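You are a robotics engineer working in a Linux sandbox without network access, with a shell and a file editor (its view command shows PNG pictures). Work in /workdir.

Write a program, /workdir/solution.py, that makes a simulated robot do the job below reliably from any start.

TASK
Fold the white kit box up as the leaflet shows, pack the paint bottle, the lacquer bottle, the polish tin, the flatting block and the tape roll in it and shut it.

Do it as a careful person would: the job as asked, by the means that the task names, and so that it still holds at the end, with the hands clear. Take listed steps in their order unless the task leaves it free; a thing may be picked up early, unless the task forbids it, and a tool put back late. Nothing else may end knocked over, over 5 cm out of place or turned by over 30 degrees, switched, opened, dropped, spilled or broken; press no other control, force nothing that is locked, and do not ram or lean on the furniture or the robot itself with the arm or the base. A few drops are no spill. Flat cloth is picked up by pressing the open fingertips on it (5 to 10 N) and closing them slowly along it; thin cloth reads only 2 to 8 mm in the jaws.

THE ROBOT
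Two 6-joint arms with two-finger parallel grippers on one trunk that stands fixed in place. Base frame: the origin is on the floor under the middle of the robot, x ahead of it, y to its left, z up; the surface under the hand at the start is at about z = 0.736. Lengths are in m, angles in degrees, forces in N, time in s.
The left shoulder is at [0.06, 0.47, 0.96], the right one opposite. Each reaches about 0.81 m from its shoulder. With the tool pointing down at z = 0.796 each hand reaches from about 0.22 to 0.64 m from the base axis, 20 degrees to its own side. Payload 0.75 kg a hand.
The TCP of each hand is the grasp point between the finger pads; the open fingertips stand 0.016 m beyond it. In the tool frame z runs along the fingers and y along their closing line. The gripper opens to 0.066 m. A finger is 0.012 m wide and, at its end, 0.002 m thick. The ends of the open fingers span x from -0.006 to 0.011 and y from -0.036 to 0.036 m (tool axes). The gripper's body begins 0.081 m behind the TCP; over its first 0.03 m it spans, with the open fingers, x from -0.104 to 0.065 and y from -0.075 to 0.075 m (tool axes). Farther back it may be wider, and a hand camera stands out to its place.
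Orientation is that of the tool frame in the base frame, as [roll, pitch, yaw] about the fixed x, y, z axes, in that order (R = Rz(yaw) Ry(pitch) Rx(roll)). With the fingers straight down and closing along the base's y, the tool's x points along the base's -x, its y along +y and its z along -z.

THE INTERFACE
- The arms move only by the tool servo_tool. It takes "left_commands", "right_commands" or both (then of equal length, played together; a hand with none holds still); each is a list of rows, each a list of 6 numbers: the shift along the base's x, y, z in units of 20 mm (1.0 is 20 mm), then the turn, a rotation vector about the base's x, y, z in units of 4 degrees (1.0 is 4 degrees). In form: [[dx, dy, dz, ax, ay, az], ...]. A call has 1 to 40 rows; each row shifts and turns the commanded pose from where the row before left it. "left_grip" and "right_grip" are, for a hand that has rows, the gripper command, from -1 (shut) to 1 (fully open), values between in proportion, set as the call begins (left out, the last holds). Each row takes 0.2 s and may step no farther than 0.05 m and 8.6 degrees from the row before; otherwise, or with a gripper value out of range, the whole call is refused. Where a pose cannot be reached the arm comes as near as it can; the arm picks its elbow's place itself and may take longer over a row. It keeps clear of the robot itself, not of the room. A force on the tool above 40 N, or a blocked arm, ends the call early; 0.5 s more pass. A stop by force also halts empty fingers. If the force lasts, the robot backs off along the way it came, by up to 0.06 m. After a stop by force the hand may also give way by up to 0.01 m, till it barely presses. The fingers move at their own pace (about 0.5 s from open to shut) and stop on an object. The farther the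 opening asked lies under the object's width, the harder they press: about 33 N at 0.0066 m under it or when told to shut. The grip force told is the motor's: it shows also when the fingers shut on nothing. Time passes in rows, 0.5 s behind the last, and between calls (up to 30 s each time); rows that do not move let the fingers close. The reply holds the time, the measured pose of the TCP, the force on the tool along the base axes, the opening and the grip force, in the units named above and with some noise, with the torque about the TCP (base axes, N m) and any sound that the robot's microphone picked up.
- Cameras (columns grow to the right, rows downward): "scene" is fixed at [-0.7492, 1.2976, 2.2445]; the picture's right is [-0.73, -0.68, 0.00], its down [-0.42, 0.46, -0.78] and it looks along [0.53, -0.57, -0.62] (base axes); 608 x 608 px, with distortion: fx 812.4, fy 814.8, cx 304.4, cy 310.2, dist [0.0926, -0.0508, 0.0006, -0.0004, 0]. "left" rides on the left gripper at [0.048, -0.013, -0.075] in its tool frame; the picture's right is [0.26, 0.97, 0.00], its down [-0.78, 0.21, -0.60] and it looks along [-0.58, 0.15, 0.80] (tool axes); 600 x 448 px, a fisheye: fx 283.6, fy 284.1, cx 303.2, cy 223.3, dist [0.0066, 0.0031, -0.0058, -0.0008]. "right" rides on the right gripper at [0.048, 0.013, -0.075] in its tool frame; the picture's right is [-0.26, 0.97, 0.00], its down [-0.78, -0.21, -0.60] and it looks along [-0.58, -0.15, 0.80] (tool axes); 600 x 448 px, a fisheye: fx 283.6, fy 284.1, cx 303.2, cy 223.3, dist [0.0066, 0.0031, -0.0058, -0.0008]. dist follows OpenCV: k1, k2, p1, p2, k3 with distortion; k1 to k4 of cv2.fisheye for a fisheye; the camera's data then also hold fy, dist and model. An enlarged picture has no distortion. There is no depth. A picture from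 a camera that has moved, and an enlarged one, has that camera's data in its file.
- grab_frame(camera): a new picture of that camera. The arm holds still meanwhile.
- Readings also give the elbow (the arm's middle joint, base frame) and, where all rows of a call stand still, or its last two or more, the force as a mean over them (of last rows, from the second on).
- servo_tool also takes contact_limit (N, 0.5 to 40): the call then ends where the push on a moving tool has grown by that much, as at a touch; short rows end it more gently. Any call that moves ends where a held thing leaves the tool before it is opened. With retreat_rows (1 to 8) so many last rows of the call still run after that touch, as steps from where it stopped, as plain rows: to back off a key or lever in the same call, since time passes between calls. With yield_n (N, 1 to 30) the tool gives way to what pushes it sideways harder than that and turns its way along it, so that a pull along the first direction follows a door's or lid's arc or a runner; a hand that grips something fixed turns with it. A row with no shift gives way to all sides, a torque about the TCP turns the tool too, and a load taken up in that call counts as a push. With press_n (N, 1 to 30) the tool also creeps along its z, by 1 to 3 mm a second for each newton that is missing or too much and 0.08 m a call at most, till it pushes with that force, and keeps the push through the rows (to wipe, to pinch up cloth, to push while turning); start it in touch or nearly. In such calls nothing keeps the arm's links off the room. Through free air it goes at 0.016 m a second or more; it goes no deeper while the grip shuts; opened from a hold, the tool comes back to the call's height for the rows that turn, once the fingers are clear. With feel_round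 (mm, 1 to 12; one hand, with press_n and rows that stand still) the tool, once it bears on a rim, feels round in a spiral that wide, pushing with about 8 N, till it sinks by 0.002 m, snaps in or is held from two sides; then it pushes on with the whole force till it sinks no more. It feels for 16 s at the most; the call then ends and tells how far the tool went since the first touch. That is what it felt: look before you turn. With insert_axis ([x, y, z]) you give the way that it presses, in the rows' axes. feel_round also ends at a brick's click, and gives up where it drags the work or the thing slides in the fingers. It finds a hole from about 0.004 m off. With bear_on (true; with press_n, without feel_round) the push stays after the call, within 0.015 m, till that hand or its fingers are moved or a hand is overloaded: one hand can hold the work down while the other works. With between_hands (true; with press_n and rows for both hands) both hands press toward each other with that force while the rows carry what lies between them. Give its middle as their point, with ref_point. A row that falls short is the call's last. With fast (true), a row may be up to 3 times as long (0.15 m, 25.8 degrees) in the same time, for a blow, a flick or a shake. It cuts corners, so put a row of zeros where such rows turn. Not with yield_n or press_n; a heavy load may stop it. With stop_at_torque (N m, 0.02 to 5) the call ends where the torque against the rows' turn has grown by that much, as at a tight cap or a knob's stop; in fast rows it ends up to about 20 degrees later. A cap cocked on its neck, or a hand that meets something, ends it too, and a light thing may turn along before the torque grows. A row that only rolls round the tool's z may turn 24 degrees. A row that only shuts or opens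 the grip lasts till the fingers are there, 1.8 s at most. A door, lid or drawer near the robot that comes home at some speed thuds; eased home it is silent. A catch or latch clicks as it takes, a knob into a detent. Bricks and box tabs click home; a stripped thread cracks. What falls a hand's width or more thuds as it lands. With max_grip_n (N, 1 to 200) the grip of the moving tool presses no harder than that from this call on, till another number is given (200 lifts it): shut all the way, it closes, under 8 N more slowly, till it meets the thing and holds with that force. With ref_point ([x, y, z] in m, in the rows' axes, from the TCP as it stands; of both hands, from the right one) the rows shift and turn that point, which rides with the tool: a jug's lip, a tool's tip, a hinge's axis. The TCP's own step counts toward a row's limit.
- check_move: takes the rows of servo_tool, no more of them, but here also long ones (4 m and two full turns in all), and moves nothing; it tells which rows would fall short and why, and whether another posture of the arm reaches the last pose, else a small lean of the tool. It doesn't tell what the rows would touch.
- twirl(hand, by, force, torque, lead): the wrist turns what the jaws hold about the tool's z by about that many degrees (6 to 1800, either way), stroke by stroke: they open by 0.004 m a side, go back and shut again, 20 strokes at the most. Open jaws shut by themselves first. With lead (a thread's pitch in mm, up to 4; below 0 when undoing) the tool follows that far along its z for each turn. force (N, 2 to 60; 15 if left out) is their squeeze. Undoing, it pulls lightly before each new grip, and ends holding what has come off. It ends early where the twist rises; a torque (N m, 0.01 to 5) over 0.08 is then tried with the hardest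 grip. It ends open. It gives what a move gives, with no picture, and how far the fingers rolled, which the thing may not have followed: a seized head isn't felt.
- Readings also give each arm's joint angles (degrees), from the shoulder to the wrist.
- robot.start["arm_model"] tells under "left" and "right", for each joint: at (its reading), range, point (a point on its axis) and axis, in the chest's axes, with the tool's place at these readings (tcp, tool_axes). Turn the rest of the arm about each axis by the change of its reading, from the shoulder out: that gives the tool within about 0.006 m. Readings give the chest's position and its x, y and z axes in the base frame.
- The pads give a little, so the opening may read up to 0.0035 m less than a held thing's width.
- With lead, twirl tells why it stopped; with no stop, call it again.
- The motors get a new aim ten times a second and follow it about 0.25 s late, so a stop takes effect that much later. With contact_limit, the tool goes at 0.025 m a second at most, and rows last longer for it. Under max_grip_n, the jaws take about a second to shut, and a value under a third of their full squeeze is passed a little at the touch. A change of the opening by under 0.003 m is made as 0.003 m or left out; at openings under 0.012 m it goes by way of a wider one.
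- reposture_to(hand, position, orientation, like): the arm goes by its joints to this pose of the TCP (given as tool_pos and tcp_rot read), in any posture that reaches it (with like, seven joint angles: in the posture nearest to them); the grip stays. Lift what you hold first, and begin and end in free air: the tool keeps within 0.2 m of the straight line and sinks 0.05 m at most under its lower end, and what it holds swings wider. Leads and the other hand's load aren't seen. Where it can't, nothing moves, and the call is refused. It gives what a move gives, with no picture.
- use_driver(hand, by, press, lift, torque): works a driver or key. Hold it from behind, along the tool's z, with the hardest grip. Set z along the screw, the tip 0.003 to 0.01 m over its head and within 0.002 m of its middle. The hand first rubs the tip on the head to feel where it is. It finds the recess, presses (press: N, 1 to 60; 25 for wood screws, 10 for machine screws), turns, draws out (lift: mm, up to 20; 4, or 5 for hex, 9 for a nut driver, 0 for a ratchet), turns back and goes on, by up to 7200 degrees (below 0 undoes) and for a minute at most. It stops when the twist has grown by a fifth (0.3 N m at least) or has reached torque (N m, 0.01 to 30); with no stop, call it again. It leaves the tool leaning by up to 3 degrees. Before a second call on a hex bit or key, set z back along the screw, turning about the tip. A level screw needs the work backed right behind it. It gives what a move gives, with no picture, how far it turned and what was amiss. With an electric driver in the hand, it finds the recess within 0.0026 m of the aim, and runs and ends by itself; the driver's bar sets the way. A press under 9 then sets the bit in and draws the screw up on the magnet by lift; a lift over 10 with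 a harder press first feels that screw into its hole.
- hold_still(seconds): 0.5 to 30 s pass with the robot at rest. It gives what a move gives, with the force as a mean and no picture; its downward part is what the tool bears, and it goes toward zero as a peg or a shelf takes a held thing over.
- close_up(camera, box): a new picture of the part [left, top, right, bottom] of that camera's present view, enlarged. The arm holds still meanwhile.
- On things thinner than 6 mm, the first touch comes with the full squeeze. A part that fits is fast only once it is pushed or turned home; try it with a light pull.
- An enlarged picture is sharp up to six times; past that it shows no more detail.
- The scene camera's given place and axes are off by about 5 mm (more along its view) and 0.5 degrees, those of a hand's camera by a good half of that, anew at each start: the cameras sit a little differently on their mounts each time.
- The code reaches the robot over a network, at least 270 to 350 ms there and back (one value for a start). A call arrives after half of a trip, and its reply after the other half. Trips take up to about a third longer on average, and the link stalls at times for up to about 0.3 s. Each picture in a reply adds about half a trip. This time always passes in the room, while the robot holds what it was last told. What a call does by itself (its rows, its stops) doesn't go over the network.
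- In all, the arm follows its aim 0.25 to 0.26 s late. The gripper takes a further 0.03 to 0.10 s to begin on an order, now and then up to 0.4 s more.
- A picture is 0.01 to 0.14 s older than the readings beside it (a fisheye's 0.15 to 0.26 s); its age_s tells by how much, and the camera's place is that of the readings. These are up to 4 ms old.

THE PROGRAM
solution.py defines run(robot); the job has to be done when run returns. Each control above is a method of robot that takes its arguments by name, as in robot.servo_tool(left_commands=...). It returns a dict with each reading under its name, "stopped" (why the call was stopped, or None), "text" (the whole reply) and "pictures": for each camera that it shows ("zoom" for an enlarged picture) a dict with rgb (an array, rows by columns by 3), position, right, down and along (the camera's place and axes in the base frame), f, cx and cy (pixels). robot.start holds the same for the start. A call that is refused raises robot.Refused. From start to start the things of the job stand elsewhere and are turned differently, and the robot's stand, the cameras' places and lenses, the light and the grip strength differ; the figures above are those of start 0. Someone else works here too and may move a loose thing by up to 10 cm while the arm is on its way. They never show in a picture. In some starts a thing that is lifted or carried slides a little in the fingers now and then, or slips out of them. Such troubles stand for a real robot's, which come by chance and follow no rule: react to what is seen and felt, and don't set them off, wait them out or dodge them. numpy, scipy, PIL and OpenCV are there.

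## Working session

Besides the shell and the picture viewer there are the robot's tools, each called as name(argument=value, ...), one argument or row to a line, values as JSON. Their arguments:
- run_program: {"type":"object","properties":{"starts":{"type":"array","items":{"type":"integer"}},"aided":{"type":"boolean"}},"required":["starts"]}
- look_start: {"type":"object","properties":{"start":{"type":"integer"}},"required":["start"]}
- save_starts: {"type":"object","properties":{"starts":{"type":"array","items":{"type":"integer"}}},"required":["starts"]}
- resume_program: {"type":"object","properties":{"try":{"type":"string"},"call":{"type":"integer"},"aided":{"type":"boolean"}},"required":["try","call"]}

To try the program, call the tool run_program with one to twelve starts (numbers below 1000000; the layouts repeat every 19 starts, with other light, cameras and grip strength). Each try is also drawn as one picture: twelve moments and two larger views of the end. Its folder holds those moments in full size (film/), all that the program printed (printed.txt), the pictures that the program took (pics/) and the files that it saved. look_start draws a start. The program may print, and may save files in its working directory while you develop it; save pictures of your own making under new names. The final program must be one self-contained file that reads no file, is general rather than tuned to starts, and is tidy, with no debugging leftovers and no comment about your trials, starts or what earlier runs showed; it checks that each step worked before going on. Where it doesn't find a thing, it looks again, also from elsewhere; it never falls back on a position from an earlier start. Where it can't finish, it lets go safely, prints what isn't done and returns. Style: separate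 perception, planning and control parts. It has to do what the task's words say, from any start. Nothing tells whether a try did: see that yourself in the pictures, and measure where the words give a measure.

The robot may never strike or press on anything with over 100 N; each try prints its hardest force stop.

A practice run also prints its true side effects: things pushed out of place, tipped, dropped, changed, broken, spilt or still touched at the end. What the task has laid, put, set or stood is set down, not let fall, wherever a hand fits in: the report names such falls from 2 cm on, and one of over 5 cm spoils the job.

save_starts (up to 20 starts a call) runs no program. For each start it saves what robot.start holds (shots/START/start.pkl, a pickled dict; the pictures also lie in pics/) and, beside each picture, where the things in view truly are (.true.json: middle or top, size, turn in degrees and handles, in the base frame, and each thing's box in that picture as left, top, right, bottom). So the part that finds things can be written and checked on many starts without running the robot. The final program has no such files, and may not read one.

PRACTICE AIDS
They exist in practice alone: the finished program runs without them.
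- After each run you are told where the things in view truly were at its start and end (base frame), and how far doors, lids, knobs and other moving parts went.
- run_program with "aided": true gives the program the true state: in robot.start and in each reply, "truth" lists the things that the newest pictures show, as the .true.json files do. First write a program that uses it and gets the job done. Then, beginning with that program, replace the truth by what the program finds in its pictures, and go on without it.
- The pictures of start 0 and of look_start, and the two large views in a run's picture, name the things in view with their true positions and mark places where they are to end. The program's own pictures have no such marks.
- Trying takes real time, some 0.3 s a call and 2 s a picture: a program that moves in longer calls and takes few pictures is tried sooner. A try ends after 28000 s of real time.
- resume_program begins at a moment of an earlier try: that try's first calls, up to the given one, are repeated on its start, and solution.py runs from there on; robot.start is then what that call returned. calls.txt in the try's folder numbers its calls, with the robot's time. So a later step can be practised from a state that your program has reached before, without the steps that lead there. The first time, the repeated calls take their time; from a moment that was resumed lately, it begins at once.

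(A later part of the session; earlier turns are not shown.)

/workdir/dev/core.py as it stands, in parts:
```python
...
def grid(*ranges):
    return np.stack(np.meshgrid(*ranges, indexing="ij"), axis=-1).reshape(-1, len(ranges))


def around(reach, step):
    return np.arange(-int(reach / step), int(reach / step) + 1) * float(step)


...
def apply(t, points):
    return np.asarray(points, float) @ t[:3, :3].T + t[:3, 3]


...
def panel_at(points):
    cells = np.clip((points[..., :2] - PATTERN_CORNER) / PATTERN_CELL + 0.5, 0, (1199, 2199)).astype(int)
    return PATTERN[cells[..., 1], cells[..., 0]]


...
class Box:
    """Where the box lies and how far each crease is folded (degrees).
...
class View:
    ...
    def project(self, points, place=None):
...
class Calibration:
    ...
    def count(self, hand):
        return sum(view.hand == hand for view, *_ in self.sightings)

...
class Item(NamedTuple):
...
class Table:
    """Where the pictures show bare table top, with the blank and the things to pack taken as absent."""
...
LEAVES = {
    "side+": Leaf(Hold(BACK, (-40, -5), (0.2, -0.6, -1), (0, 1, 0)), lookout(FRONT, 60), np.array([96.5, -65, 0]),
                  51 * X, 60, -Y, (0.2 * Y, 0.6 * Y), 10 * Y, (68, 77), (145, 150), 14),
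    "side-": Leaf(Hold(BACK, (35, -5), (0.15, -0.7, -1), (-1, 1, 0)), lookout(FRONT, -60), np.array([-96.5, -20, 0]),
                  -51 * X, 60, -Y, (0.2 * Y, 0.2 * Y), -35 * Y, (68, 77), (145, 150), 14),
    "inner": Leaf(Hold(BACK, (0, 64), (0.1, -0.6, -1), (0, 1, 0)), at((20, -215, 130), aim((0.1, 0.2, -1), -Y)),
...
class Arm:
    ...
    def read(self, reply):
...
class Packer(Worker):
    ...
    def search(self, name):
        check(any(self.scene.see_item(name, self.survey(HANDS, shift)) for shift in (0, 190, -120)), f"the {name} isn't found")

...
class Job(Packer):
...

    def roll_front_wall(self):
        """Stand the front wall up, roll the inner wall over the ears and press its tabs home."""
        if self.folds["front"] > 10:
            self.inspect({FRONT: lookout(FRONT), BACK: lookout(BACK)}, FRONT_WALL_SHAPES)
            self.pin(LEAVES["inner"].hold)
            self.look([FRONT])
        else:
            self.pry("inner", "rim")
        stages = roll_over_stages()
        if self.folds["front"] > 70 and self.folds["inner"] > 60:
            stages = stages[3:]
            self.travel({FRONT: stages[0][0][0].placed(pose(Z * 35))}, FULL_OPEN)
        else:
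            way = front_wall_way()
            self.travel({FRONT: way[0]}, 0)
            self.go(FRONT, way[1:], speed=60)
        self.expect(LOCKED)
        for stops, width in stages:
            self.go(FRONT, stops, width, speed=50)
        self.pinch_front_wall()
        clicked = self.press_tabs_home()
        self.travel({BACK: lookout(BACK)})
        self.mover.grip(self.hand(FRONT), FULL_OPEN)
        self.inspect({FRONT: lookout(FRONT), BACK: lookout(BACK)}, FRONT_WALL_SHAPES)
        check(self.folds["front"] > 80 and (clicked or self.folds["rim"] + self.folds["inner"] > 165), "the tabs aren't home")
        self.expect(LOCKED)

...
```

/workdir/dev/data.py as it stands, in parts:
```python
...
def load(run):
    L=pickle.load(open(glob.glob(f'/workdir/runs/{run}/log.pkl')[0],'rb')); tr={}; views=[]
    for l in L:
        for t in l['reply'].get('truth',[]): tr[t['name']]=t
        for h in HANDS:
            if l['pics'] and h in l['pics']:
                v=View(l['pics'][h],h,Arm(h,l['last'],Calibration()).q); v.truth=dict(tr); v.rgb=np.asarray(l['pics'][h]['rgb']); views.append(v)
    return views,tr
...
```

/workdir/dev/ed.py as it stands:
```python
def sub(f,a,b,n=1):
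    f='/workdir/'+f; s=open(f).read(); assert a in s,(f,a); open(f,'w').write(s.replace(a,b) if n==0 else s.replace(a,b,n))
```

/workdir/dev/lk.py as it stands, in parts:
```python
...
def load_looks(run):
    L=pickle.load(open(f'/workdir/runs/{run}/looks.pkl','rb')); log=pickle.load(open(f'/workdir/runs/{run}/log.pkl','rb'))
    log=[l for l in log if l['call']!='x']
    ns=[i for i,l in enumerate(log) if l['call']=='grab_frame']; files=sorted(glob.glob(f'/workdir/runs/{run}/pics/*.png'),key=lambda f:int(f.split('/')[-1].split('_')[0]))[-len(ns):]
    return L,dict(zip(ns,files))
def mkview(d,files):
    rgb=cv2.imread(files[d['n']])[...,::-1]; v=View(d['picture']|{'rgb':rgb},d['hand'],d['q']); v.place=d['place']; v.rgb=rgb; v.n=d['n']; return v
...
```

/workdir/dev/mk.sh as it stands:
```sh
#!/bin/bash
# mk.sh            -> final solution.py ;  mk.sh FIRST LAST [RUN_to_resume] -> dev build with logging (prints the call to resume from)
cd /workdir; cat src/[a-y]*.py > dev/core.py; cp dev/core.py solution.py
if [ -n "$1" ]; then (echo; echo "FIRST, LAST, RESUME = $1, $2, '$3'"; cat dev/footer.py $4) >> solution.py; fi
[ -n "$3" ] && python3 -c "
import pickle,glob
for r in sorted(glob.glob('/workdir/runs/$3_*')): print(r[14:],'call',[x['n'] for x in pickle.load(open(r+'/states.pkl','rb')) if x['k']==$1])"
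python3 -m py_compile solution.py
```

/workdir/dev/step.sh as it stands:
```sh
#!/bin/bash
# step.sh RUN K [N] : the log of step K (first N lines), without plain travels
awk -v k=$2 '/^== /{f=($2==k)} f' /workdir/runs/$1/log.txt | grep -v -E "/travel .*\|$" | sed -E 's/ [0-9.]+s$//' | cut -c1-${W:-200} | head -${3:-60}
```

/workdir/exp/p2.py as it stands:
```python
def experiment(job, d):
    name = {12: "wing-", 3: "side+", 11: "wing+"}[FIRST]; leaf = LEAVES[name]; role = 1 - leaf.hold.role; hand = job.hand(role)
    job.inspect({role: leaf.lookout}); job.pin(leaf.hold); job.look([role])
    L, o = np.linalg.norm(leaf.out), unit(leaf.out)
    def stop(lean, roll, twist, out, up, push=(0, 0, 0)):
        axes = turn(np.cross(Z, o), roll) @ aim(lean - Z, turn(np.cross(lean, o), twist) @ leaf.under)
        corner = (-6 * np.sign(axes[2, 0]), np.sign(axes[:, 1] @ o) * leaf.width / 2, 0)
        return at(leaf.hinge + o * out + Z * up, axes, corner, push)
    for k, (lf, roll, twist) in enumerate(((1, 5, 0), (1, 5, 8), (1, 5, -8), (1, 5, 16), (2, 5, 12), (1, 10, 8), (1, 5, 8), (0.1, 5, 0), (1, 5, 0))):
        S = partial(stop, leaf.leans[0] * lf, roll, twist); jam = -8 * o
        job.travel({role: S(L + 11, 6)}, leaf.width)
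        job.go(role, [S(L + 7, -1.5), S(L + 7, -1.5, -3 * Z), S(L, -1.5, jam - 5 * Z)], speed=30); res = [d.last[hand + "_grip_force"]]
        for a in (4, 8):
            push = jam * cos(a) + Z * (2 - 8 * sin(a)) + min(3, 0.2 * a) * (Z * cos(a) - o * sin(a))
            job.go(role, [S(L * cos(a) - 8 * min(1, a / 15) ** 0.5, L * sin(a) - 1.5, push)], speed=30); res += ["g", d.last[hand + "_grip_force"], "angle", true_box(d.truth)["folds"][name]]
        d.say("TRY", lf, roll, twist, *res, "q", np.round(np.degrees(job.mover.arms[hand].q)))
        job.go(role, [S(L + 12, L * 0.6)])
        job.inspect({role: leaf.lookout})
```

```bash
cd /workdir && cat > dev/q.py <<'E'
import sys,pickle,re
r='/workdir/runs/'+sys.argv[1]; log=[l for l in pickle.load(open(r+'/log.pkl','rb')) if l['call']!='x']; n0=int(re.search(r'call (\d+)',open(r+'/log.txt').read()).group(1))
for n in map(int,sys.argv[3:]):
    l=log[n-n0]; h={'l':'left','r':'right'}[sys.argv[2]]; print(n,l['reply'][h+'_joint angles'],l['reply'][h+'_tool_pos'],l['reply'][h+'_ft_force'],l['reply'][h+'_grip_force'],[x for x in l['reply']['text'].split('\n') if not x.startswith(('left_','right_','left j','right j','chest','time','stops so'))])
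E
python3 dev/q.py 067_start3 r 216 217 218 221 222 223 224 225 226 262; for s in 1 8 15 0; do dev/step.sh 067_start$s 9 42 | grep -v "LOOK\|travel\|pry" | cut -c1-150 | sed 's/roll_front_wall/R/; s/pinch_front_wall/P/; s/press_tabs_home/T/' | head -28; done
```

```text
216 [29.8, 36.0, 0.0, 88.9, 36.6, 42.3, 7.2] [0.4801, -0.137, 0.8231] [-10.1, -8.0, 5.6] 0.2 []
217 [28.8, 38.9, 0.0, 90.9, 51.6, 39.3, -7.1] [0.4804, -0.1261, 0.8052] [1.0, -1.1, 12.5] 0.9 []
218 [32.6, 40.4, 0.0, 84.2, 31.4, 41.7, 13.7] [0.4818, -0.1179, 0.8013] [-9.1, -8.6, 14.0] 1.1 []
221 [35.6, 42.5, 0.0, 78.1, 18.0, 47.1, 26.2] [0.482, -0.1129, 0.7991] [-14.6, -12.1, 11.8] 3.3 []
222 [38.3, 45.4, 0.0, 71.0, 7.2, 55.2, 36.2] [0.4821, -0.1105, 0.7982] [-16.7, -13.2, 17.0] 9.9 []
223 [40.4, 48.2, 0.0, 65.3, 0.4, 61.8, 41.7] [0.4814, -0.1095, 0.7967] [-13.3, -10.4, 17.1] 14.6 []
224 [40.2, 48.4, 0.0, 65.2, 0.4, 62.4, 41.5] [0.4815, -0.1116, 0.796] [-14.0, -11.9, 18.6] 21.7 []
225 [40.2, 48.4, 0.0, 65.1, 0.4, 62.4, 41.5] [0.4815, -0.1116, 0.7961] [5.2, 4.9, 1.4] 0.3 []
226 [40.2, 48.4, 0.0, 65.2, 0.0, 62.5, 41.5] [0.4821, -0.1134, 0.7957] [4.5, 3.3, 2.2] 27.0 []
262 [40.8, 48.3, 0.0, 65.3, -0.5, 62.6, 40.2] [0.4788, -0.1103, 0.796] [9.8, 8.5, 2.3] 5.6 ["right hand out of reach, approached as far as the arm can: row 1 (row 1: the arm can't take that pose from this posture; short by 0.0 m and 3.0 degrees)"]
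== 9 lock the front wall call 147 t=386
162 R r[58 -132 76] e[0 -4 -3] F[-1 -3 -8] w0 | front=39 rim=30 inner=21
163 R r[58 -131 72] e[0 -2 1] F[-3 -4 5] w50 | front=56
164 R r[60 -90 66] e[2 -1 3] F[-11 -6 7] w50 | front=86
165 R r[60 -75 51] e[2 0 6] F[0 0 12] w44 | front=92 inner=44 fe+=96
166 R r[60 -73 43] e[2 0 8] F[-14 -12 14] w38 | inner=74 s+=81 fe+=94
167 R r[61 -72 40] e[3 2 13] F[-17 -13 19] w32 | rim=26 inner=88
168 R r[62 -73 38] e[4 4 17] F[-18 -14 24] w27 | inner=101 s+=83 fe+=92 s-=83
169 R r[62 -75 35] e[4 7 18] F[-14 -10 24] w23 | rim=31 inner=108
170 P/grip r[62 -78 31] e[4 4 14] F[-10 -7 23] w18 | front=90 rim=39 inner=116 s+=86 fe+=90 s-=86
171 P/grip r[56 -79 12] e[-2 3 -5] F[-1 0 10] w27 | inner=123
172 P/grip r[55 -84 11] e[-3 -2 -6] F[-3 -1 8] w8 | rim=56
175 T/settle l[-58 -84 61] e[0 0 -2] F[0 0 -7] w0 r[55 -84 10] e[-3 -2 -7] F[-2 -1 7] w8 |
176 T/settle l[-59 -85 61] e[-1 -1 -2] F[1 -3 -5] w0 r[55 -84 10] e[-3 -2 -7] F[-2 -1 7] w8 |
177 R/T l[-59 -84 56] e[-1 0 3] F[10 -18 25] w0 r[55 -84 10] e[-3 -2 -7] F[-2 -1 6] w8 |
178 T/grip l[-59 -84 55] e[-1 1 2] F[7 -14 24] w0 r[55 -82 8] e[-3 0 -9] F[-1 0 5] w14 | rim=69 inner=104 box=[418 -53 1 0]
179 T/grip l[-59 -83 55] e[-1 1 2] F[6 -12 24] w0 r[55 -84 8] e[-3 -2 -9] F[-7 -5 5] w8 | rim=71 inner=109
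# 180 ['heard: click, click']
180 T/grip l[-59 -83 54] e[-1 1 1] F[5 -9 22] w0 r[54 -85 6] e[-4 -3 -11] F[-8 -6 3] w13 | rim=80 inner=99
181 T/grip l[-59 -82 54] e[-1 2 1] F[4 -8 21] w0 r[54 -85 6] e[-4 -3 -11] F[-10 -8 4] w8 |
184 R/grip r[54 -85 4] e[-4 -3 -13] F[-1 0 3] w66 |
== 9 lock the front wall call 166 t=418
181 R l[59 -132 77] e[1 -4 -2] F[-2 3 -8] w0 | front=38 rim=37 inner=14
182 R l[60 -131 71] e[2 -3 0] F[4 1 6] w50 | front=54
183 R l[60 -89 66] e[2 0 2] F[-10 8 6] w51 | front=85
184 R l[60 -73 51] e[2 2 6] F[6 -2 10] w45 | front=92 rim=48 inner=22 s+=80 fe+=101
185 R l[60 -71 44] e[2 2 9] F[-12 9 16] w38 | rim=52 inner=43 s+=84 fe+=103 s-=83
# 186 ['stopped in row 3 (left hand): the held thing left the tool; the commanded pose is now the measured one']
188 R l[60 -74 32] e[2 0 4] F[-7 5 6] w30 | front=90 rim=47 inner=86 fe+=92 s-=85
# 189 ['stopped in row 3 (left hand): the held thing left the tool; the commanded pose is now the measured one']
191 R l[61 -76 26] e[3 1 5] F[2 -1 6] w24 | inner=103 s+=86 fe+=90
192 R l[61 -78 25] e[3 4 8] F[-11 7 8] w20 | rim=49 inner=108
193 P/grip l[61 -83 23] e[3 -1 6] F[-11 10 8] w8 | rim=57 inner=122 s+=88 s-=88
196 T/settle l[60 -83 23] e[2 -1 6] F[-12 10 8] w8 r[-59 -84 63] e[-1 -1 0] F[-9 -18 2] w0 |
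197 R/T l[61 -83 22] e[3 -1 5] F[-10 9 7] w8 r[-58 -85 57] e[0 -1 4] F[0 3 28] w0 | inner=119
198 T/grip l[60 -82 22] e[2 0 5] F[-2 1 0] w14 r[-58 -84 56] e[0 -1 3] F[-3 -4 23] w0 | rim=70 inner=104
199 T/grip l[60 -83 22] e[2 -1 5] F[-3 2 0] w8 r[-58 -83 55] e[0 0 2] F[-3 -4 26] w0 | rim=71 inner=109
# 200 ['heard: click, click']
200 T/grip l[61 -83 22] e[3 -1 5] F[4 -2 0] w13 r[-58 -83 54] e[0 0 1] F[-2 -3 23] w0 | rim=80 inner=99
201 T/grip l[61 -83 22] e[3 -1 5] F[-1 1 0] w8 r[-58 -83 54] e[0 1 1] F[-2 -3 24] w0 |
204 R/grip l[61 -83 22] e[3 -1 5] F[-2 2 0] w66 |
== 9 lock the front wall call 147 t=379
162 R r[60 -134 76] e[2 -5 -3] F[-4 -4 -6] w0 | front=37 rim=32 inner=19
163 R r[61 -133 74] e[3 -4 2] F[4 -1 5] w49 | front=56 rim=30 inner=17
164 R r[62 -91 68] e[4 -2 4] F[-12 -8 6] w50 | front=86
165 R r[61 -76 51] e[3 -2 6] F[2 -1 12] w44 | front=92 inner=41 fe+=96
166 R r[62 -73 45] e[4 0 10] F[-16 -12 15] w37 | inner=69 s+=80
167 R r[63 -73 42] e[5 1 15] F[-16 -13 18] w30 | rim=26 inner=88 fe+=93
168 R r[63 -74 41] e[5 3 20] F[-19 -16 24] w26 | inner=100 s+=83
169 R r[63 -75 39] e[5 7 22] F[-17 -13 24] w23 | rim=29 inner=106 s-=84
170 P/grip r[63 -78 38] e[5 4 21] F[-15 -12 24] w18 | rim=31 inner=115 s+=85 fe+=90
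171 P/grip r[56 -79 15] e[-2 3 -2] F[-1 1 13] w27 | rim=37 inner=123 s-=87
172 P/grip r[56 -84 12] e[-2 -2 -5] F[-3 -2 9] w8 | rim=57 s+=88
175 T/settle l[-60 -83 60] e[-2 1 -3] F[2 -7 -7] w0 r[56 -84 12] e[-2 -2 -5] F[-1 -2 11] w8 |
176 T/settle l[-58 -83 60] e[0 1 -3] F[-3 6 -5] w0 r[56 -84 12] e[-2 -2 -5] F[0 0 11] w8 |
177 R/T l[-58 -84 56] e[0 0 3] F[12 -19 28] w0 r[56 -84 12] e[-2 -2 -5] F[-1 -1 7] w8 |
178 T/grip l[-58 -84 56] e[0 0 3] F[11 -18 26] w0 r[54 -84 6] e[-4 -2 -11] F[-9 -7 4] w13 | front=90 rim=69 inner=109
179 T/grip l[-58 -83 55] e[0 1 2] F[9 -16 26] w0 r[54 -84 6] e[-4 -2 -11] F[-6 -5 5] w8 | rim=71
# 180 ['heard: click, click']
180 T/grip l[-58 -82 54] e[0 2 1] F[8 -13 25] w0 r[54 -84 6] e[-4 -2 -11] F[4 3 4] w13 | rim=82 inner=98 s-=89
181 T/grip l[-58 -82 54] e[0 2 1] F[7 -12 24] w0 r[54 -84 6] e[-4 -2 -11] F[-3 -2 4] w8 |
184 R/grip r[54 -85 6] e[-4 -3 -11] F[2 2 4] w66 |
== 9 lock the front wall call 150 t=386
165 R r[59 -131 77] e[1 -3 -2] F[-2 -3 -8] w0 | front=40 rim=15 inner=36
166 R r[59 -131 71] e[1 -2 -1] F[0 -1 6] w50 | front=57
167 R r[60 -90 66] e[2 -1 3] F[-10 -9 5] w50 | front=86
168 R r[60 -74 49] e[2 1 4] F[4 2 9] w44 | front=92 rim=27 inner=50 fe+=100
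169 R r[61 -72 48] e[3 1 13] F[-17 -16 20] w38 | inner=63 fe+=101
# 170 ['stopped in row 3 (right hand): the force on the tool passed its limit at 40 N (the readings are from after the stop); the comman
170 R r[61 -71 49] e[0 0 0] F[2 1 3] w32 | rim=22 inner=72
PRINT lock the front wall: stopped in row 3 (right hand): the force on the tool passed its limit at 40 N (the readings are from after the stop); the c
171 withdraw l[0 66 4] e[0 2 1] F[9 -7 13] w0 |
172 withdraw/grip r[62 -71 50] e[0 0 0] F[2 1 2] w40 | inner=69
173 withdraw r[66 -82 118] e[5 5 11] F[13 10 -4] w40 | front=52 rim=11 inner=38 fe+=89
174 withdraw l[1 86 67] e[6 -5 11] F[10 -11 -7] w0 |
181 R/pin l[-1 64 4] e[-1 0 1] F[4 -6 20] w0 |
184 R r[58 -129 79] e[0 0 0] F[-2 0 -8] w0 |
185 R r[58 -129 71] e[0 0 -1] F[2 1 4] w50 | front=59
186 R r[57 -90 63] e[-1 -1 0] F[-12 -8 4] w50 | front=84 rim=14 inner=45
187 R r[59 -75 45] e[1 0 0] F[4 2 7] w44 | front=88 rim=23 inner=68
188 R r[59 -71 42] e[1 2 7] F[-13 -10 14] w38 | front=91 rim=25 inner=78 s+=81 fe+=94 s-=82
189 R r[60 -71 40] e[2 3 12] F[-14 -12 19] w32 | rim=21 inner=94 fe+=92
190 R r[61 -73 37] e[3 4 16] F[-15 -13 23] w27 | inner=107 s+=83
191 R r[61 -75 34] e[3 7 17] F[-15 -10 23] w24 | rim=29 inner=111 s-=84
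192 P/grip r[61 -77 32] e[3 5 15] F[-9 -7 24] w18 | rim=35 inner=117 s+=86 fe+=90
193 P/grip r[56 -79 14] e[-2 3 -3] F[1 3 11] w26 | rim=37 inner=124 s-=87
194 P/grip r[55 -83 11] e[-3 -1 -6] F[0 1 8] w8 | rim=57 inner=122 s+=88
197 T/settle l[-57 -84 64] e[1 -1 1] F[-9 18 3] w0 r[55 -83 10] e[-3 -1 -7] F[0 0 8] w8 |
198 R/T l[-58 -84 56] e[0 0 3] F[3 -4 26] w0 r[55 -83 10] e[-3 -1 -7] F[0 1 7] w8 |
199 T/grip l[-58 -84 56] e[0 0 3] F[4 -6 22] w0 r[55 -83 10] e[-3 -1 -7] F[0 1 0] w13 | rim=69 inner=108
```

```bash
cd /workdir && sed -i 's/enumerate(((1, 5, 0).*/enumerate(((1, 5, 12), (1, 2.5, 12), (1, 3.5, 12), (1, 1.5, 12), (1, 5, 12), (1, 2.5, 12), (1, 3.5, 12), (1, 0.5, 12), (1, 7, 12))):/; s/"q", np.round(np.degrees(job.mover.arms\[hand\].q))/"drop", round(abs(S(0, 0).tip[2, 1]) * leaf.width, 1)/' exp/p2.py; dev/mk.sh 12 12 067 exp/p2.py >/dev/null
```

```text
(no output)
```

resume_program(
  try="067_start1",
  call=213,
  aided=true,
)

```text
start 1: the program ran to its end; ended at 676 s after 78 calls; force stops 0; side effects: kit box lid is still touched; picture: runs/071_start1/film.png
truly, at the start (base frame, m): white kit box middle [0.43, -0.096, 0.747], turned 14.0 degrees; paint bottle middle [0.547, -0.428, 0.757], turned 160.0 degrees; white kit box inside top [0.43, -0.095, 0.749], turned 14.0 degrees; lacquer bottle middle [0.48, -0.359, 0.757], turned 2.0 degrees; polish tin middle [0.674, -0.299, 0.756], turned 50.0 degrees; flatting block middle [0.308, 0.335, 0.756], turned 126.0 degrees; tape roll middle [0.427, 0.452, 0.755], turned 109.0 degrees; white kit box left front ear middle [0.338, -0.234, 0.747], turned to -0.0 degrees (shut 90.0, open 0.0); white kit box inner wall middle [0.47, -0.261, 0.747], turned to -0.0 degrees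 (shut 90.0, open 0.0); white kit box wall top middle [0.463, -0.233, 0.747], turned to -0.0 degrees (shut 90.0, open 0.0); white kit box front wall middle [0.456, -0.205, 0.747], turned to -0.0 degrees (shut 90.0, open 0.0); white kit box lid middle [0.378, 0.117, 0.747], turned to 0.0 degrees (shut 90.0, open 0.0); white kit box left lid wing middle [0.269, 0.094, 0.747], turned to 0.0 degrees (shut 90.0, open 0.0); white kit box lid flap middle [0.354, 0.216, 0.747], turned to 0.0 degrees (shut 90.0, open 0.0); white kit box back wall middle [0.403, 0.013, 0.747], turned to -0.0 degrees (shut 90.0, open 0.0); white kit box left side middle [0.311, -0.125, 0.747], turned to 0.0 degrees (shut 90.0, open 0.0)
truly, at the end (base frame, m): white kit box middle [0.392, -0.121, 0.747], turned -1.0 degrees; paint bottle middle [0.547, -0.428, 0.757], turned 160.0 degrees; lacquer bottle middle [0.48, -0.359, 0.757], turned 2.0 degrees; polish tin middle [0.674, -0.299, 0.756], turned 50.0 degrees; flatting block middle [0.308, 0.335, 0.756], turned 126.0 degrees; tape roll middle [0.427, 0.452, 0.755], turned 109.0 degrees; white kit box lid middle [0.398, 0.098, 0.747], turned to 0.0 degrees (shut 90.0, open 0.0); white kit box right lid wing middle [0.487, 0.099, 0.767], turned to 98.5 degrees (shut 90.0, open 0.0); white kit box back wall middle [0.395, -0.009, 0.747], turned to -0.0 degrees (shut 90.0, open 0.0); white kit box right back ear middle [0.463, -0.038, 0.773], turned to 87.8 degrees (shut 90.0, open 0.0); white kit box lid flap middle [0.401, 0.201, 0.747], turned to 0.1 degrees (shut 90.0, open 0.0); white kit box left lid wing middle [0.286, 0.104, 0.747], turned to 0.0 degrees (shut 90.0, open 0.0); white kit box left back ear middle [0.326, -0.035, 0.773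], turned to 87.3 degrees (shut 90.0, open 0.0); white kit box right side middle [0.489, -0.123, 0.773], turned to 88.8 degrees (shut 90.0, open 0.0); white kit box left side middle [0.295, -0.118, 0.773], turned to 88.8 degrees (shut 90.0, open 0.0); white kit box wall top middle [0.39, -0.204, 0.799], turned to 77.5 degrees (shut 90.0, open 0.0)
truly, parts that move: white kit box left front ear turns from 90 (shut) to 0 (open) degrees: -0 at the start, -0 to -0 on the way, -0 at the end; white kit box inner wall turns from 90 (shut) to 0 (open) degrees: -0 at the start, -0 to -0 on the way, -0 at the end; white kit box wall top turns from 90 (shut) to 0 (open) degrees: -0 at the start, -0 to 77.5 on the way, 77.5 at the end; white kit box front wall turns from 90 (shut) to 0 (open) degrees: -0 at the start, -0 to -0 on the way, -0 at the end; white kit box lid turns from 90 (shut) to 0 (open) degrees: 0 at the start, 0 to 0.1 on the way, 0 at the end; white kit box left lid wing turns from 90 (shut) to 0 (open) degrees: 0 at the start, 0 to 5.3 on the way, 0 at the end; white kit box lid flap turns from 90 (shut) to 0 (open) degrees: 0 at the start, 0 to 0.1 on the way, 0.1 at the end; white kit box back wall turns from 90 (shut) to 0 (open) degrees: -0 at the start, -0.1 to -0 on the way, -0 at the end
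```

```bash
cd /workdir && grep  "TRY\|#" runs/071_start1/log.txt | cut -c1-170
```

```text
TRY 1 5 12 4.9 g 7.5 angle 0.1 g 7.5 angle 0.1 drop 6.3
TRY 1 2.5 12 4.8 g 0.0 angle 1.0 g 0.2 angle 1.0 drop 4.2
TRY 1 3.5 12 5.8 g 7.7 angle 1.0 g 7.7 angle 1.0 drop 5.1
TRY 1 1.5 12 3.6 g 5.8 angle 2.3 g 0.0 angle 0.9 drop 3.4
TRY 1 5 12 5.9 g 8.2 angle 0.7 g 7.7 angle 0.7 drop 6.3
TRY 1 2.5 12 3.9 g 0.0 angle 0.4 g 0.1 angle 0.4 drop 4.2
TRY 1 3.5 12 1.7 g 7.2 angle 0.1 g 7.8 angle 0.1 drop 5.1
TRY 1 0.5 12 1.2 g 5.8 angle 2.2 g 6.3 angle 5.3 drop 2.5
TRY 1 7 12 6.8 g 0.0 angle 0.0 g 0.1 angle 0.0 drop 8.0
```

```bash
cd /workdir && cat dev/ed.py; PYTHONPATH=dev python3 - <<'E'
from ed import sub
sub('''        loose = panel_at((self.cells - blank.spot[:2])''','''        x, y = self.cells[bare.argmax(axis=0), np.arange(len(bare))].T
        lines = grid(np.arange(100, 500), around(0.3, 0.01))
        self.near_edge = lines[np.minimum(np.abs(x - lines[:, :1] - lines[:, 1:] * y), 6).sum(axis=1).argmin()]
        loose = panel_at((self.cells - blank.spot[:2])''')
sub('''    def room_at(self, points):''','''    def beyond_edge(self, point):
        """How far a point lies beyond the table's edge on the robot's side."""
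        return point[0] - self.near_edge @ (1, point[1]) + self.CELL / 2

    def room_at(self, points):''')
E
dev/mk.sh; cat > /tmp/v.py <<'E'
import sys,re
sys.path.insert(0,'/workdir/dev')
from lk import *
out=[]
for s in (0,1,3,7,8,15):
    run=f'067_start{s}'; L,files=load_looks(run); st=pickle.load(open(f'/workdir/runs/{run}/states.pkl','rb'))
    T=Table([mkview(d,files) for d in L[0]['views']],Box(*st[0]['box']),[Item(*i) for i in st[0]['items'].values()]); print(s,T.near_edge)
    for k,name in ((4,'side-'),(12,'wing-')):
        x=[a for a in st if a['k']==k]
        if not x: continue
        l=[l for l in L if l['kind']=='box' and l['views'][0]['n']>x[0]['n']][0]; v=mkview(l['views'][0],files); b=Box(*l['after']); leaf=LEAVES[name]
        print('  ',name,b.spot.round(),T.beyond_edge(apply(b.place,leaf.hinge+leaf.out)).round())
        im=np.ascontiguousarray(v.rgb[...,::-1]); ys=np.arange(-400,400,15.)
        for p in v.project(np.c_[T.near_edge[0]-2.5+T.near_edge[1]*ys,ys,ys*0+b.height-1.5]): cv2.circle(im,tuple(int(a) for a in p),1,(0,0,255),-1)
        out.append(cv2.resize(im,None,fx=.8,fy=.8))
cv2.imwrite('/tmp/m.png',np.vstack([np.hstack(out[i:i+3]) for i in range(0,9,3)]))
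E
python3 /tmp/v.py; cat src/c2_pack.py
```

```text
def sub(f,a,b,n=1):
    f='/workdir/'+f; s=open(f).read(); assert a in s,(f,a); open(f,'w').write(s.replace(a,b) if n==0 else s.replace(a,b,n))
# ============================================================== planning: room on the table, and packing

# Where each thing goes: across the tray, and from its middle toward the robot's left.
BERTHS = {"polish tin": (45, -33), "lacquer bottle": (-12, -30), "paint bottle": (-58, -30),
          "flatting block": (42, 30), "tape roll": (-35, 39)}
GRIP_HEIGHT = 6.0
ITEM_GRIP = 15.0  # N
HOVER, CLOSE = pose(-75 * Z), pose(-32 * Z)  # from a grip to where the hand looks at the thing
TRAY_LOOKOUT = at((0, -105, 170), aim((0.1, 0.3, -1), -Y))


def work_spot(table, box, x, y):
    """A spot for the box near this one: well on the table, and with room for a finger beyond its far edge."""
    def lack(candidate):
        middles = np.array([(candidate, box.side * (y + along)) for along in (-110, 0, 200)])
        return max(70 - table.room_at(middles).min(), 35 - table.room_at(middles + (147, 0)).min(), 0)
    return np.array([min(np.arange(385, 446, 5), key=lambda c: lack(c) + 0.1 * abs(c - x)), box.side * y, 0])


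def swept_ground(blank, spot):
    """Points that the blank passes on its way to the spot, and that the fingers need around it there."""
    area = grid(np.arange(-180, 181, 12), np.arange(-240, 361, 12), [0])
    card = np.vstack([area[panel_at(area) >= 0], EDGE_POINT[::4]])
    fingers = area[(np.abs(area[:, 1]) < 150) | (np.abs(area[:, 0] - 20) < 50)]
    boxes = [blank.changed((spot - blank.spot) * share) for share in np.linspace(0, 1, 12)]
    return KDTree(np.vstack([apply(b.place, card) for b in boxes] + [apply(boxes[-1].place, fingers)])[:, :2])


def outline(name, item):
    """Points around a thing's top."""
    kind, around_it = KINDS[name], np.arange(0, 360, 10)
    points = np.c_[cos(around_it), sin(around_it)]
    if kind.period:
        points /= np.abs(points).max(axis=1, keepdims=True)
    points = np.c_[points * (kind.length / 2, kind.width / 2), np.full(len(points), kind.height)]
    return apply(pose(item.point, turn(Z, item.yaw)), points)


def is_packed(name, item, box):
    """Whether it lies in the tray, clear of where the wings and the flap go."""
    x, y, _ = apply(inverse(box.place), outline(name, item)).T
    return np.abs(x).max() < 81 and y.min() > -71 and y.max() < 82


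def nearer_hand(point):
    return HANDS[int(point[1] < 0)]


def spare_places(name, scene, needed):
    """Free places near a thing, in easy reach and off the ground that is needed."""
    item = scene.items[name]
    cells = scene.table.cells[::2, ::2].reshape(-1, 2)
    reach = np.linalg.norm(cells - SHOULDER[nearer_hand(item.point)][:2], axis=1)
    cells = cells[(reach < 540) & (cells[:, 0] > 300) & (scene.table.room_at(cells) > 45)]
    lack = np.maximum(70 - needed.query(cells)[0], 0) + np.maximum(75 - scene.table.room_at(cells), 0) / 2
    for other in scene.items.keys() - {name}:
        lack += np.maximum(95 - np.linalg.norm(cells - scene.items[other].point[:2], axis=1), 0)
    best = cells[np.argmin(lack * 30 + np.linalg.norm(cells - item.point[:2], axis=1))]
    return [Item(scene.ground_under(best), item.yaw + by, 0) for by in range(-180, 180, 45)]


def berth(name, box):
    x, y = BERTHS[name]
    return [Item(apply(box.place, (x, 3 + y * box.side, CARD / 2)), box.spot[2] + yaw, 0) for yaw in (90, -90)]


def hand_room(tip, width, points):
    """The least distance from the points to the wedge that the fingers fill, to their rail and to the bracket."""
    x, y, z = apply(inverse(tip), points).T
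    parts = ((np.abs(x) - 6 + 0.3 * z, np.abs(y) - width / 2 - 2.3 + 0.37 * z, z),
             (np.abs(x) - 35, np.abs(y) - 85, z + 82), (np.abs(x + 28) - 100, np.abs(y) - 35, z + 82))
    return np.max(parts, axis=1).min()


class Transfer(NamedTuple):
    hand: str
    width: float  # the opening with which the hand comes down
    way: list  # tip poses from the grip to the release
    place: Item


def carry_points(start, end, box, obstacles):
    """A low way for a thing's underside, round the far side of a raised lid and just over all else."""
    x, y, _ = apply(inverse(box.place), start)
    corners = [start, end]
    if box.folds["back"] > 8 and y > 150:
        corners[1:1] = apply(box.place, [(165, 360, 0), (165, 140, 0)] if x < 150 and y > 300 else [(165, 140, 0)])
    points = np.vstack([np.linspace(a, b, int(np.linalg.norm(b - a) / 25) + 2)[:-1] for a, b in zip(corners, corners[1:])] + [end])
    near = np.linalg.norm(points[:, None, :2] - obstacles[:, :2], axis=-1) < 66
    points[:, 2] = np.maximum(np.where(near, obstacles[:, 2], 0).max(axis=1), box.height + 8) + 14
    return points


def plan_transfer(name, scene, places):
    """The most upright grip with which a thing can be picked up, carried and set down at one of the places."""
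    item, kind, box = scene.items[name], KINDS[name], scene.box
    hand = nearer_hand(item.point)
    obstacles = np.vstack([box.carry(EDGE_PANEL, EDGE_POINT)] + [outline(n, i) for n, i in scene.items.items() if n != name])
    points = carry_points(item.point, places[0].point, box, obstacles)
    widths = [min(kind.width + spare, FULL_OPEN) for spare in (24, 16, 10)]

    def hardship(tip, width):
        corners = apply(tip, HAND_CORNERS)
        over_clutter = (scene.table.room_at(corners[corners[:, 0] > 560]) == 0).any()
        return (strain(hand, tip) + strain(hand, tip @ HOVER) + 8 * over_clutter
                + 2 * max(2 - hand_room(tip, width, obstacles), 0))

    options = []
    for heading, lean in grid(np.arange(0, 360, 180 if kind.period else 20), around(45, 5 if kind.period else 7.5)):
        grip = pose((kind.hold, 0, GRIP_HEIGHT + 5 * abs(sin(lean))), turn(Z, heading) @ turn(Y, lean) @ aim(-Z, X))
        pick = pose(item.point, turn(Z, item.yaw)) @ grip
        width = next((w for w in widths if hand_room(pick, w, obstacles) > 2), widths[-1])
        at_pick = hardship(pick, width)
        for place in places if at_pick < 40 else []:
            hard = at_pick + hardship(pose(place.point, turn(Z, place.yaw)) @ grip, kind.width + 8)
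            short = wrap(place.yaw - item.yaw)
            options += [(hard * 20 + abs(lean) + abs(by) / 12 - width, by, width, grip, place)
                        for by in (short, short - np.copysign(360, short))]
    best, best_cost = None, np.inf
    for cost, by, width, grip, place in sorted(options, key=lambda option: option[0]):
        if cost > best_cost:
            break
        shares = np.linspace(0, 1, (len(points) - 1) * (int(abs(by) / 25 / (len(points) - 1)) + 1) + 1)
        track = np.stack([np.interp(shares, np.linspace(0, 1, len(points)), column) for column in points.T], axis=1)
        way = [pose(point, turn(Z, item.yaw + by * share)) @ grip
               for point, share in zip([item.point, *track, place.point], [0, *shares, 1])]
        on_way = way_strain(hand, way) + max(-min(hand_room(tip, kind.width, obstacles) for tip in way[1:-1:2]), 0)
        if cost + on_way * 20 < best_cost:
            best, best_cost = Transfer(hand, width, way, place), cost + on_way * 20
    return bestTraceback (most recent call last):
  File "<stdin>", line 2, in <module>
TypeError: sub() missing 1 required positional argument: 'b'
Traceback (most recent call last):
  File "/tmp/v.py", line 7, in <module>
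    T=Table([mkview(d,files) for d in L[0]['views']],Box(*st[0]['box']),[Item(*i) for i in st[0]['items'].values()]); print(s,T.near_edge)
                                                                                                                              ^^^^^^^^^^^
AttributeError: 'Table' object has no attribute 'near_edge'
```

View /tmp/m.png

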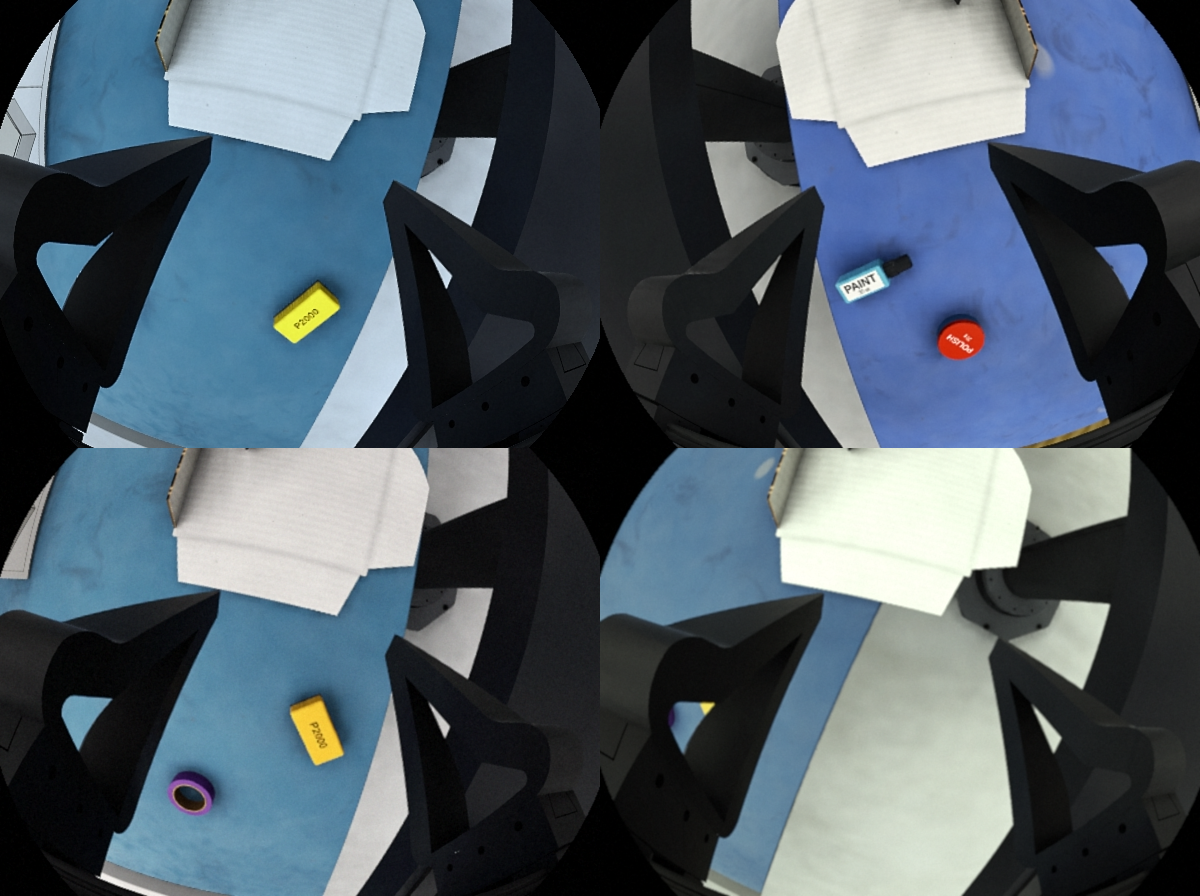

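```bash
cd /workdir && cat > dev/ed.py <<'E'
import glob
def sub(a,b):
    "replace the one occurrence of a in src/*.py"
    hits=[f for f in glob.glob('/workdir/src/*.py') for _ in range(open(f).read().count(a))]; assert len(hits)==1,(hits,a)
    s=open(hits[0]).read(); open(hits[0],'w').write(s.replace(a,b))
def between(a,z,b):
    "replace from a up to (not including) z"
    f=[f for f in glob.glob('/workdir/src/*.py') for _ in range(open(f).read().count(a))]; assert len(f)==1,(f,a)
    s=open(f[0]).read(); i=s.index(a); j=s.index(z,i+1); open(f[0],'w').write(s[:i]+b+s[j:])
E
PYTHONPATH=dev python3 - <<'E'
from ed import sub
sub('''        loose = panel_at((self.cells - blank.spot[:2])''','''        x, y = self.cells[bare.argmax(axis=0), np.arange(len(bare))].T
        lines = grid(np.arange(100, 500), around(0.3, 0.01))
        self.near_edge = lines[np.minimum(np.abs(x - lines[:, :1] - lines[:, 1:] * y), 6).sum(axis=1).argmin()]
        loose = panel_at((self.cells - blank.spot[:2])''')
sub('''    def room_at(self, points):''','''    def beyond_edge(self, point):
        """How far a point lies beyond the table's edge on the robot's side."""
        return point[0] - self.near_edge @ (1, point[1]) + self.CELL / 2

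    def room_at(self, points):''')
E
dev/mk.sh; python3 /tmp/v.py
```

```text
0 [2.25e+02 3.00e-02]
   side- [407. -43.  -4.] 38.0
   wing- [ 392. -116.    0.] 29.0
1 [ 2.65e+02 -8.00e-02]
   side- [409. -55.   1.] -6.0
   wing- [ 391. -117.    0.] 4.0
3 [ 2.36e+02 -1.30e-01]
   side- [412. -42.  -2.] 23.0
7 [231.     0.26]
8 [2.71e+02 9.00e-02]
   side- [412.  48.   1.] -10.0
   wing- [392. 115.  -0.] 1.0
15 [3.62e+02 1.80e-01]
   side- [435. -50.  -1.] -59.0
   wing- [ 439. -114.    3.] -91.0
```

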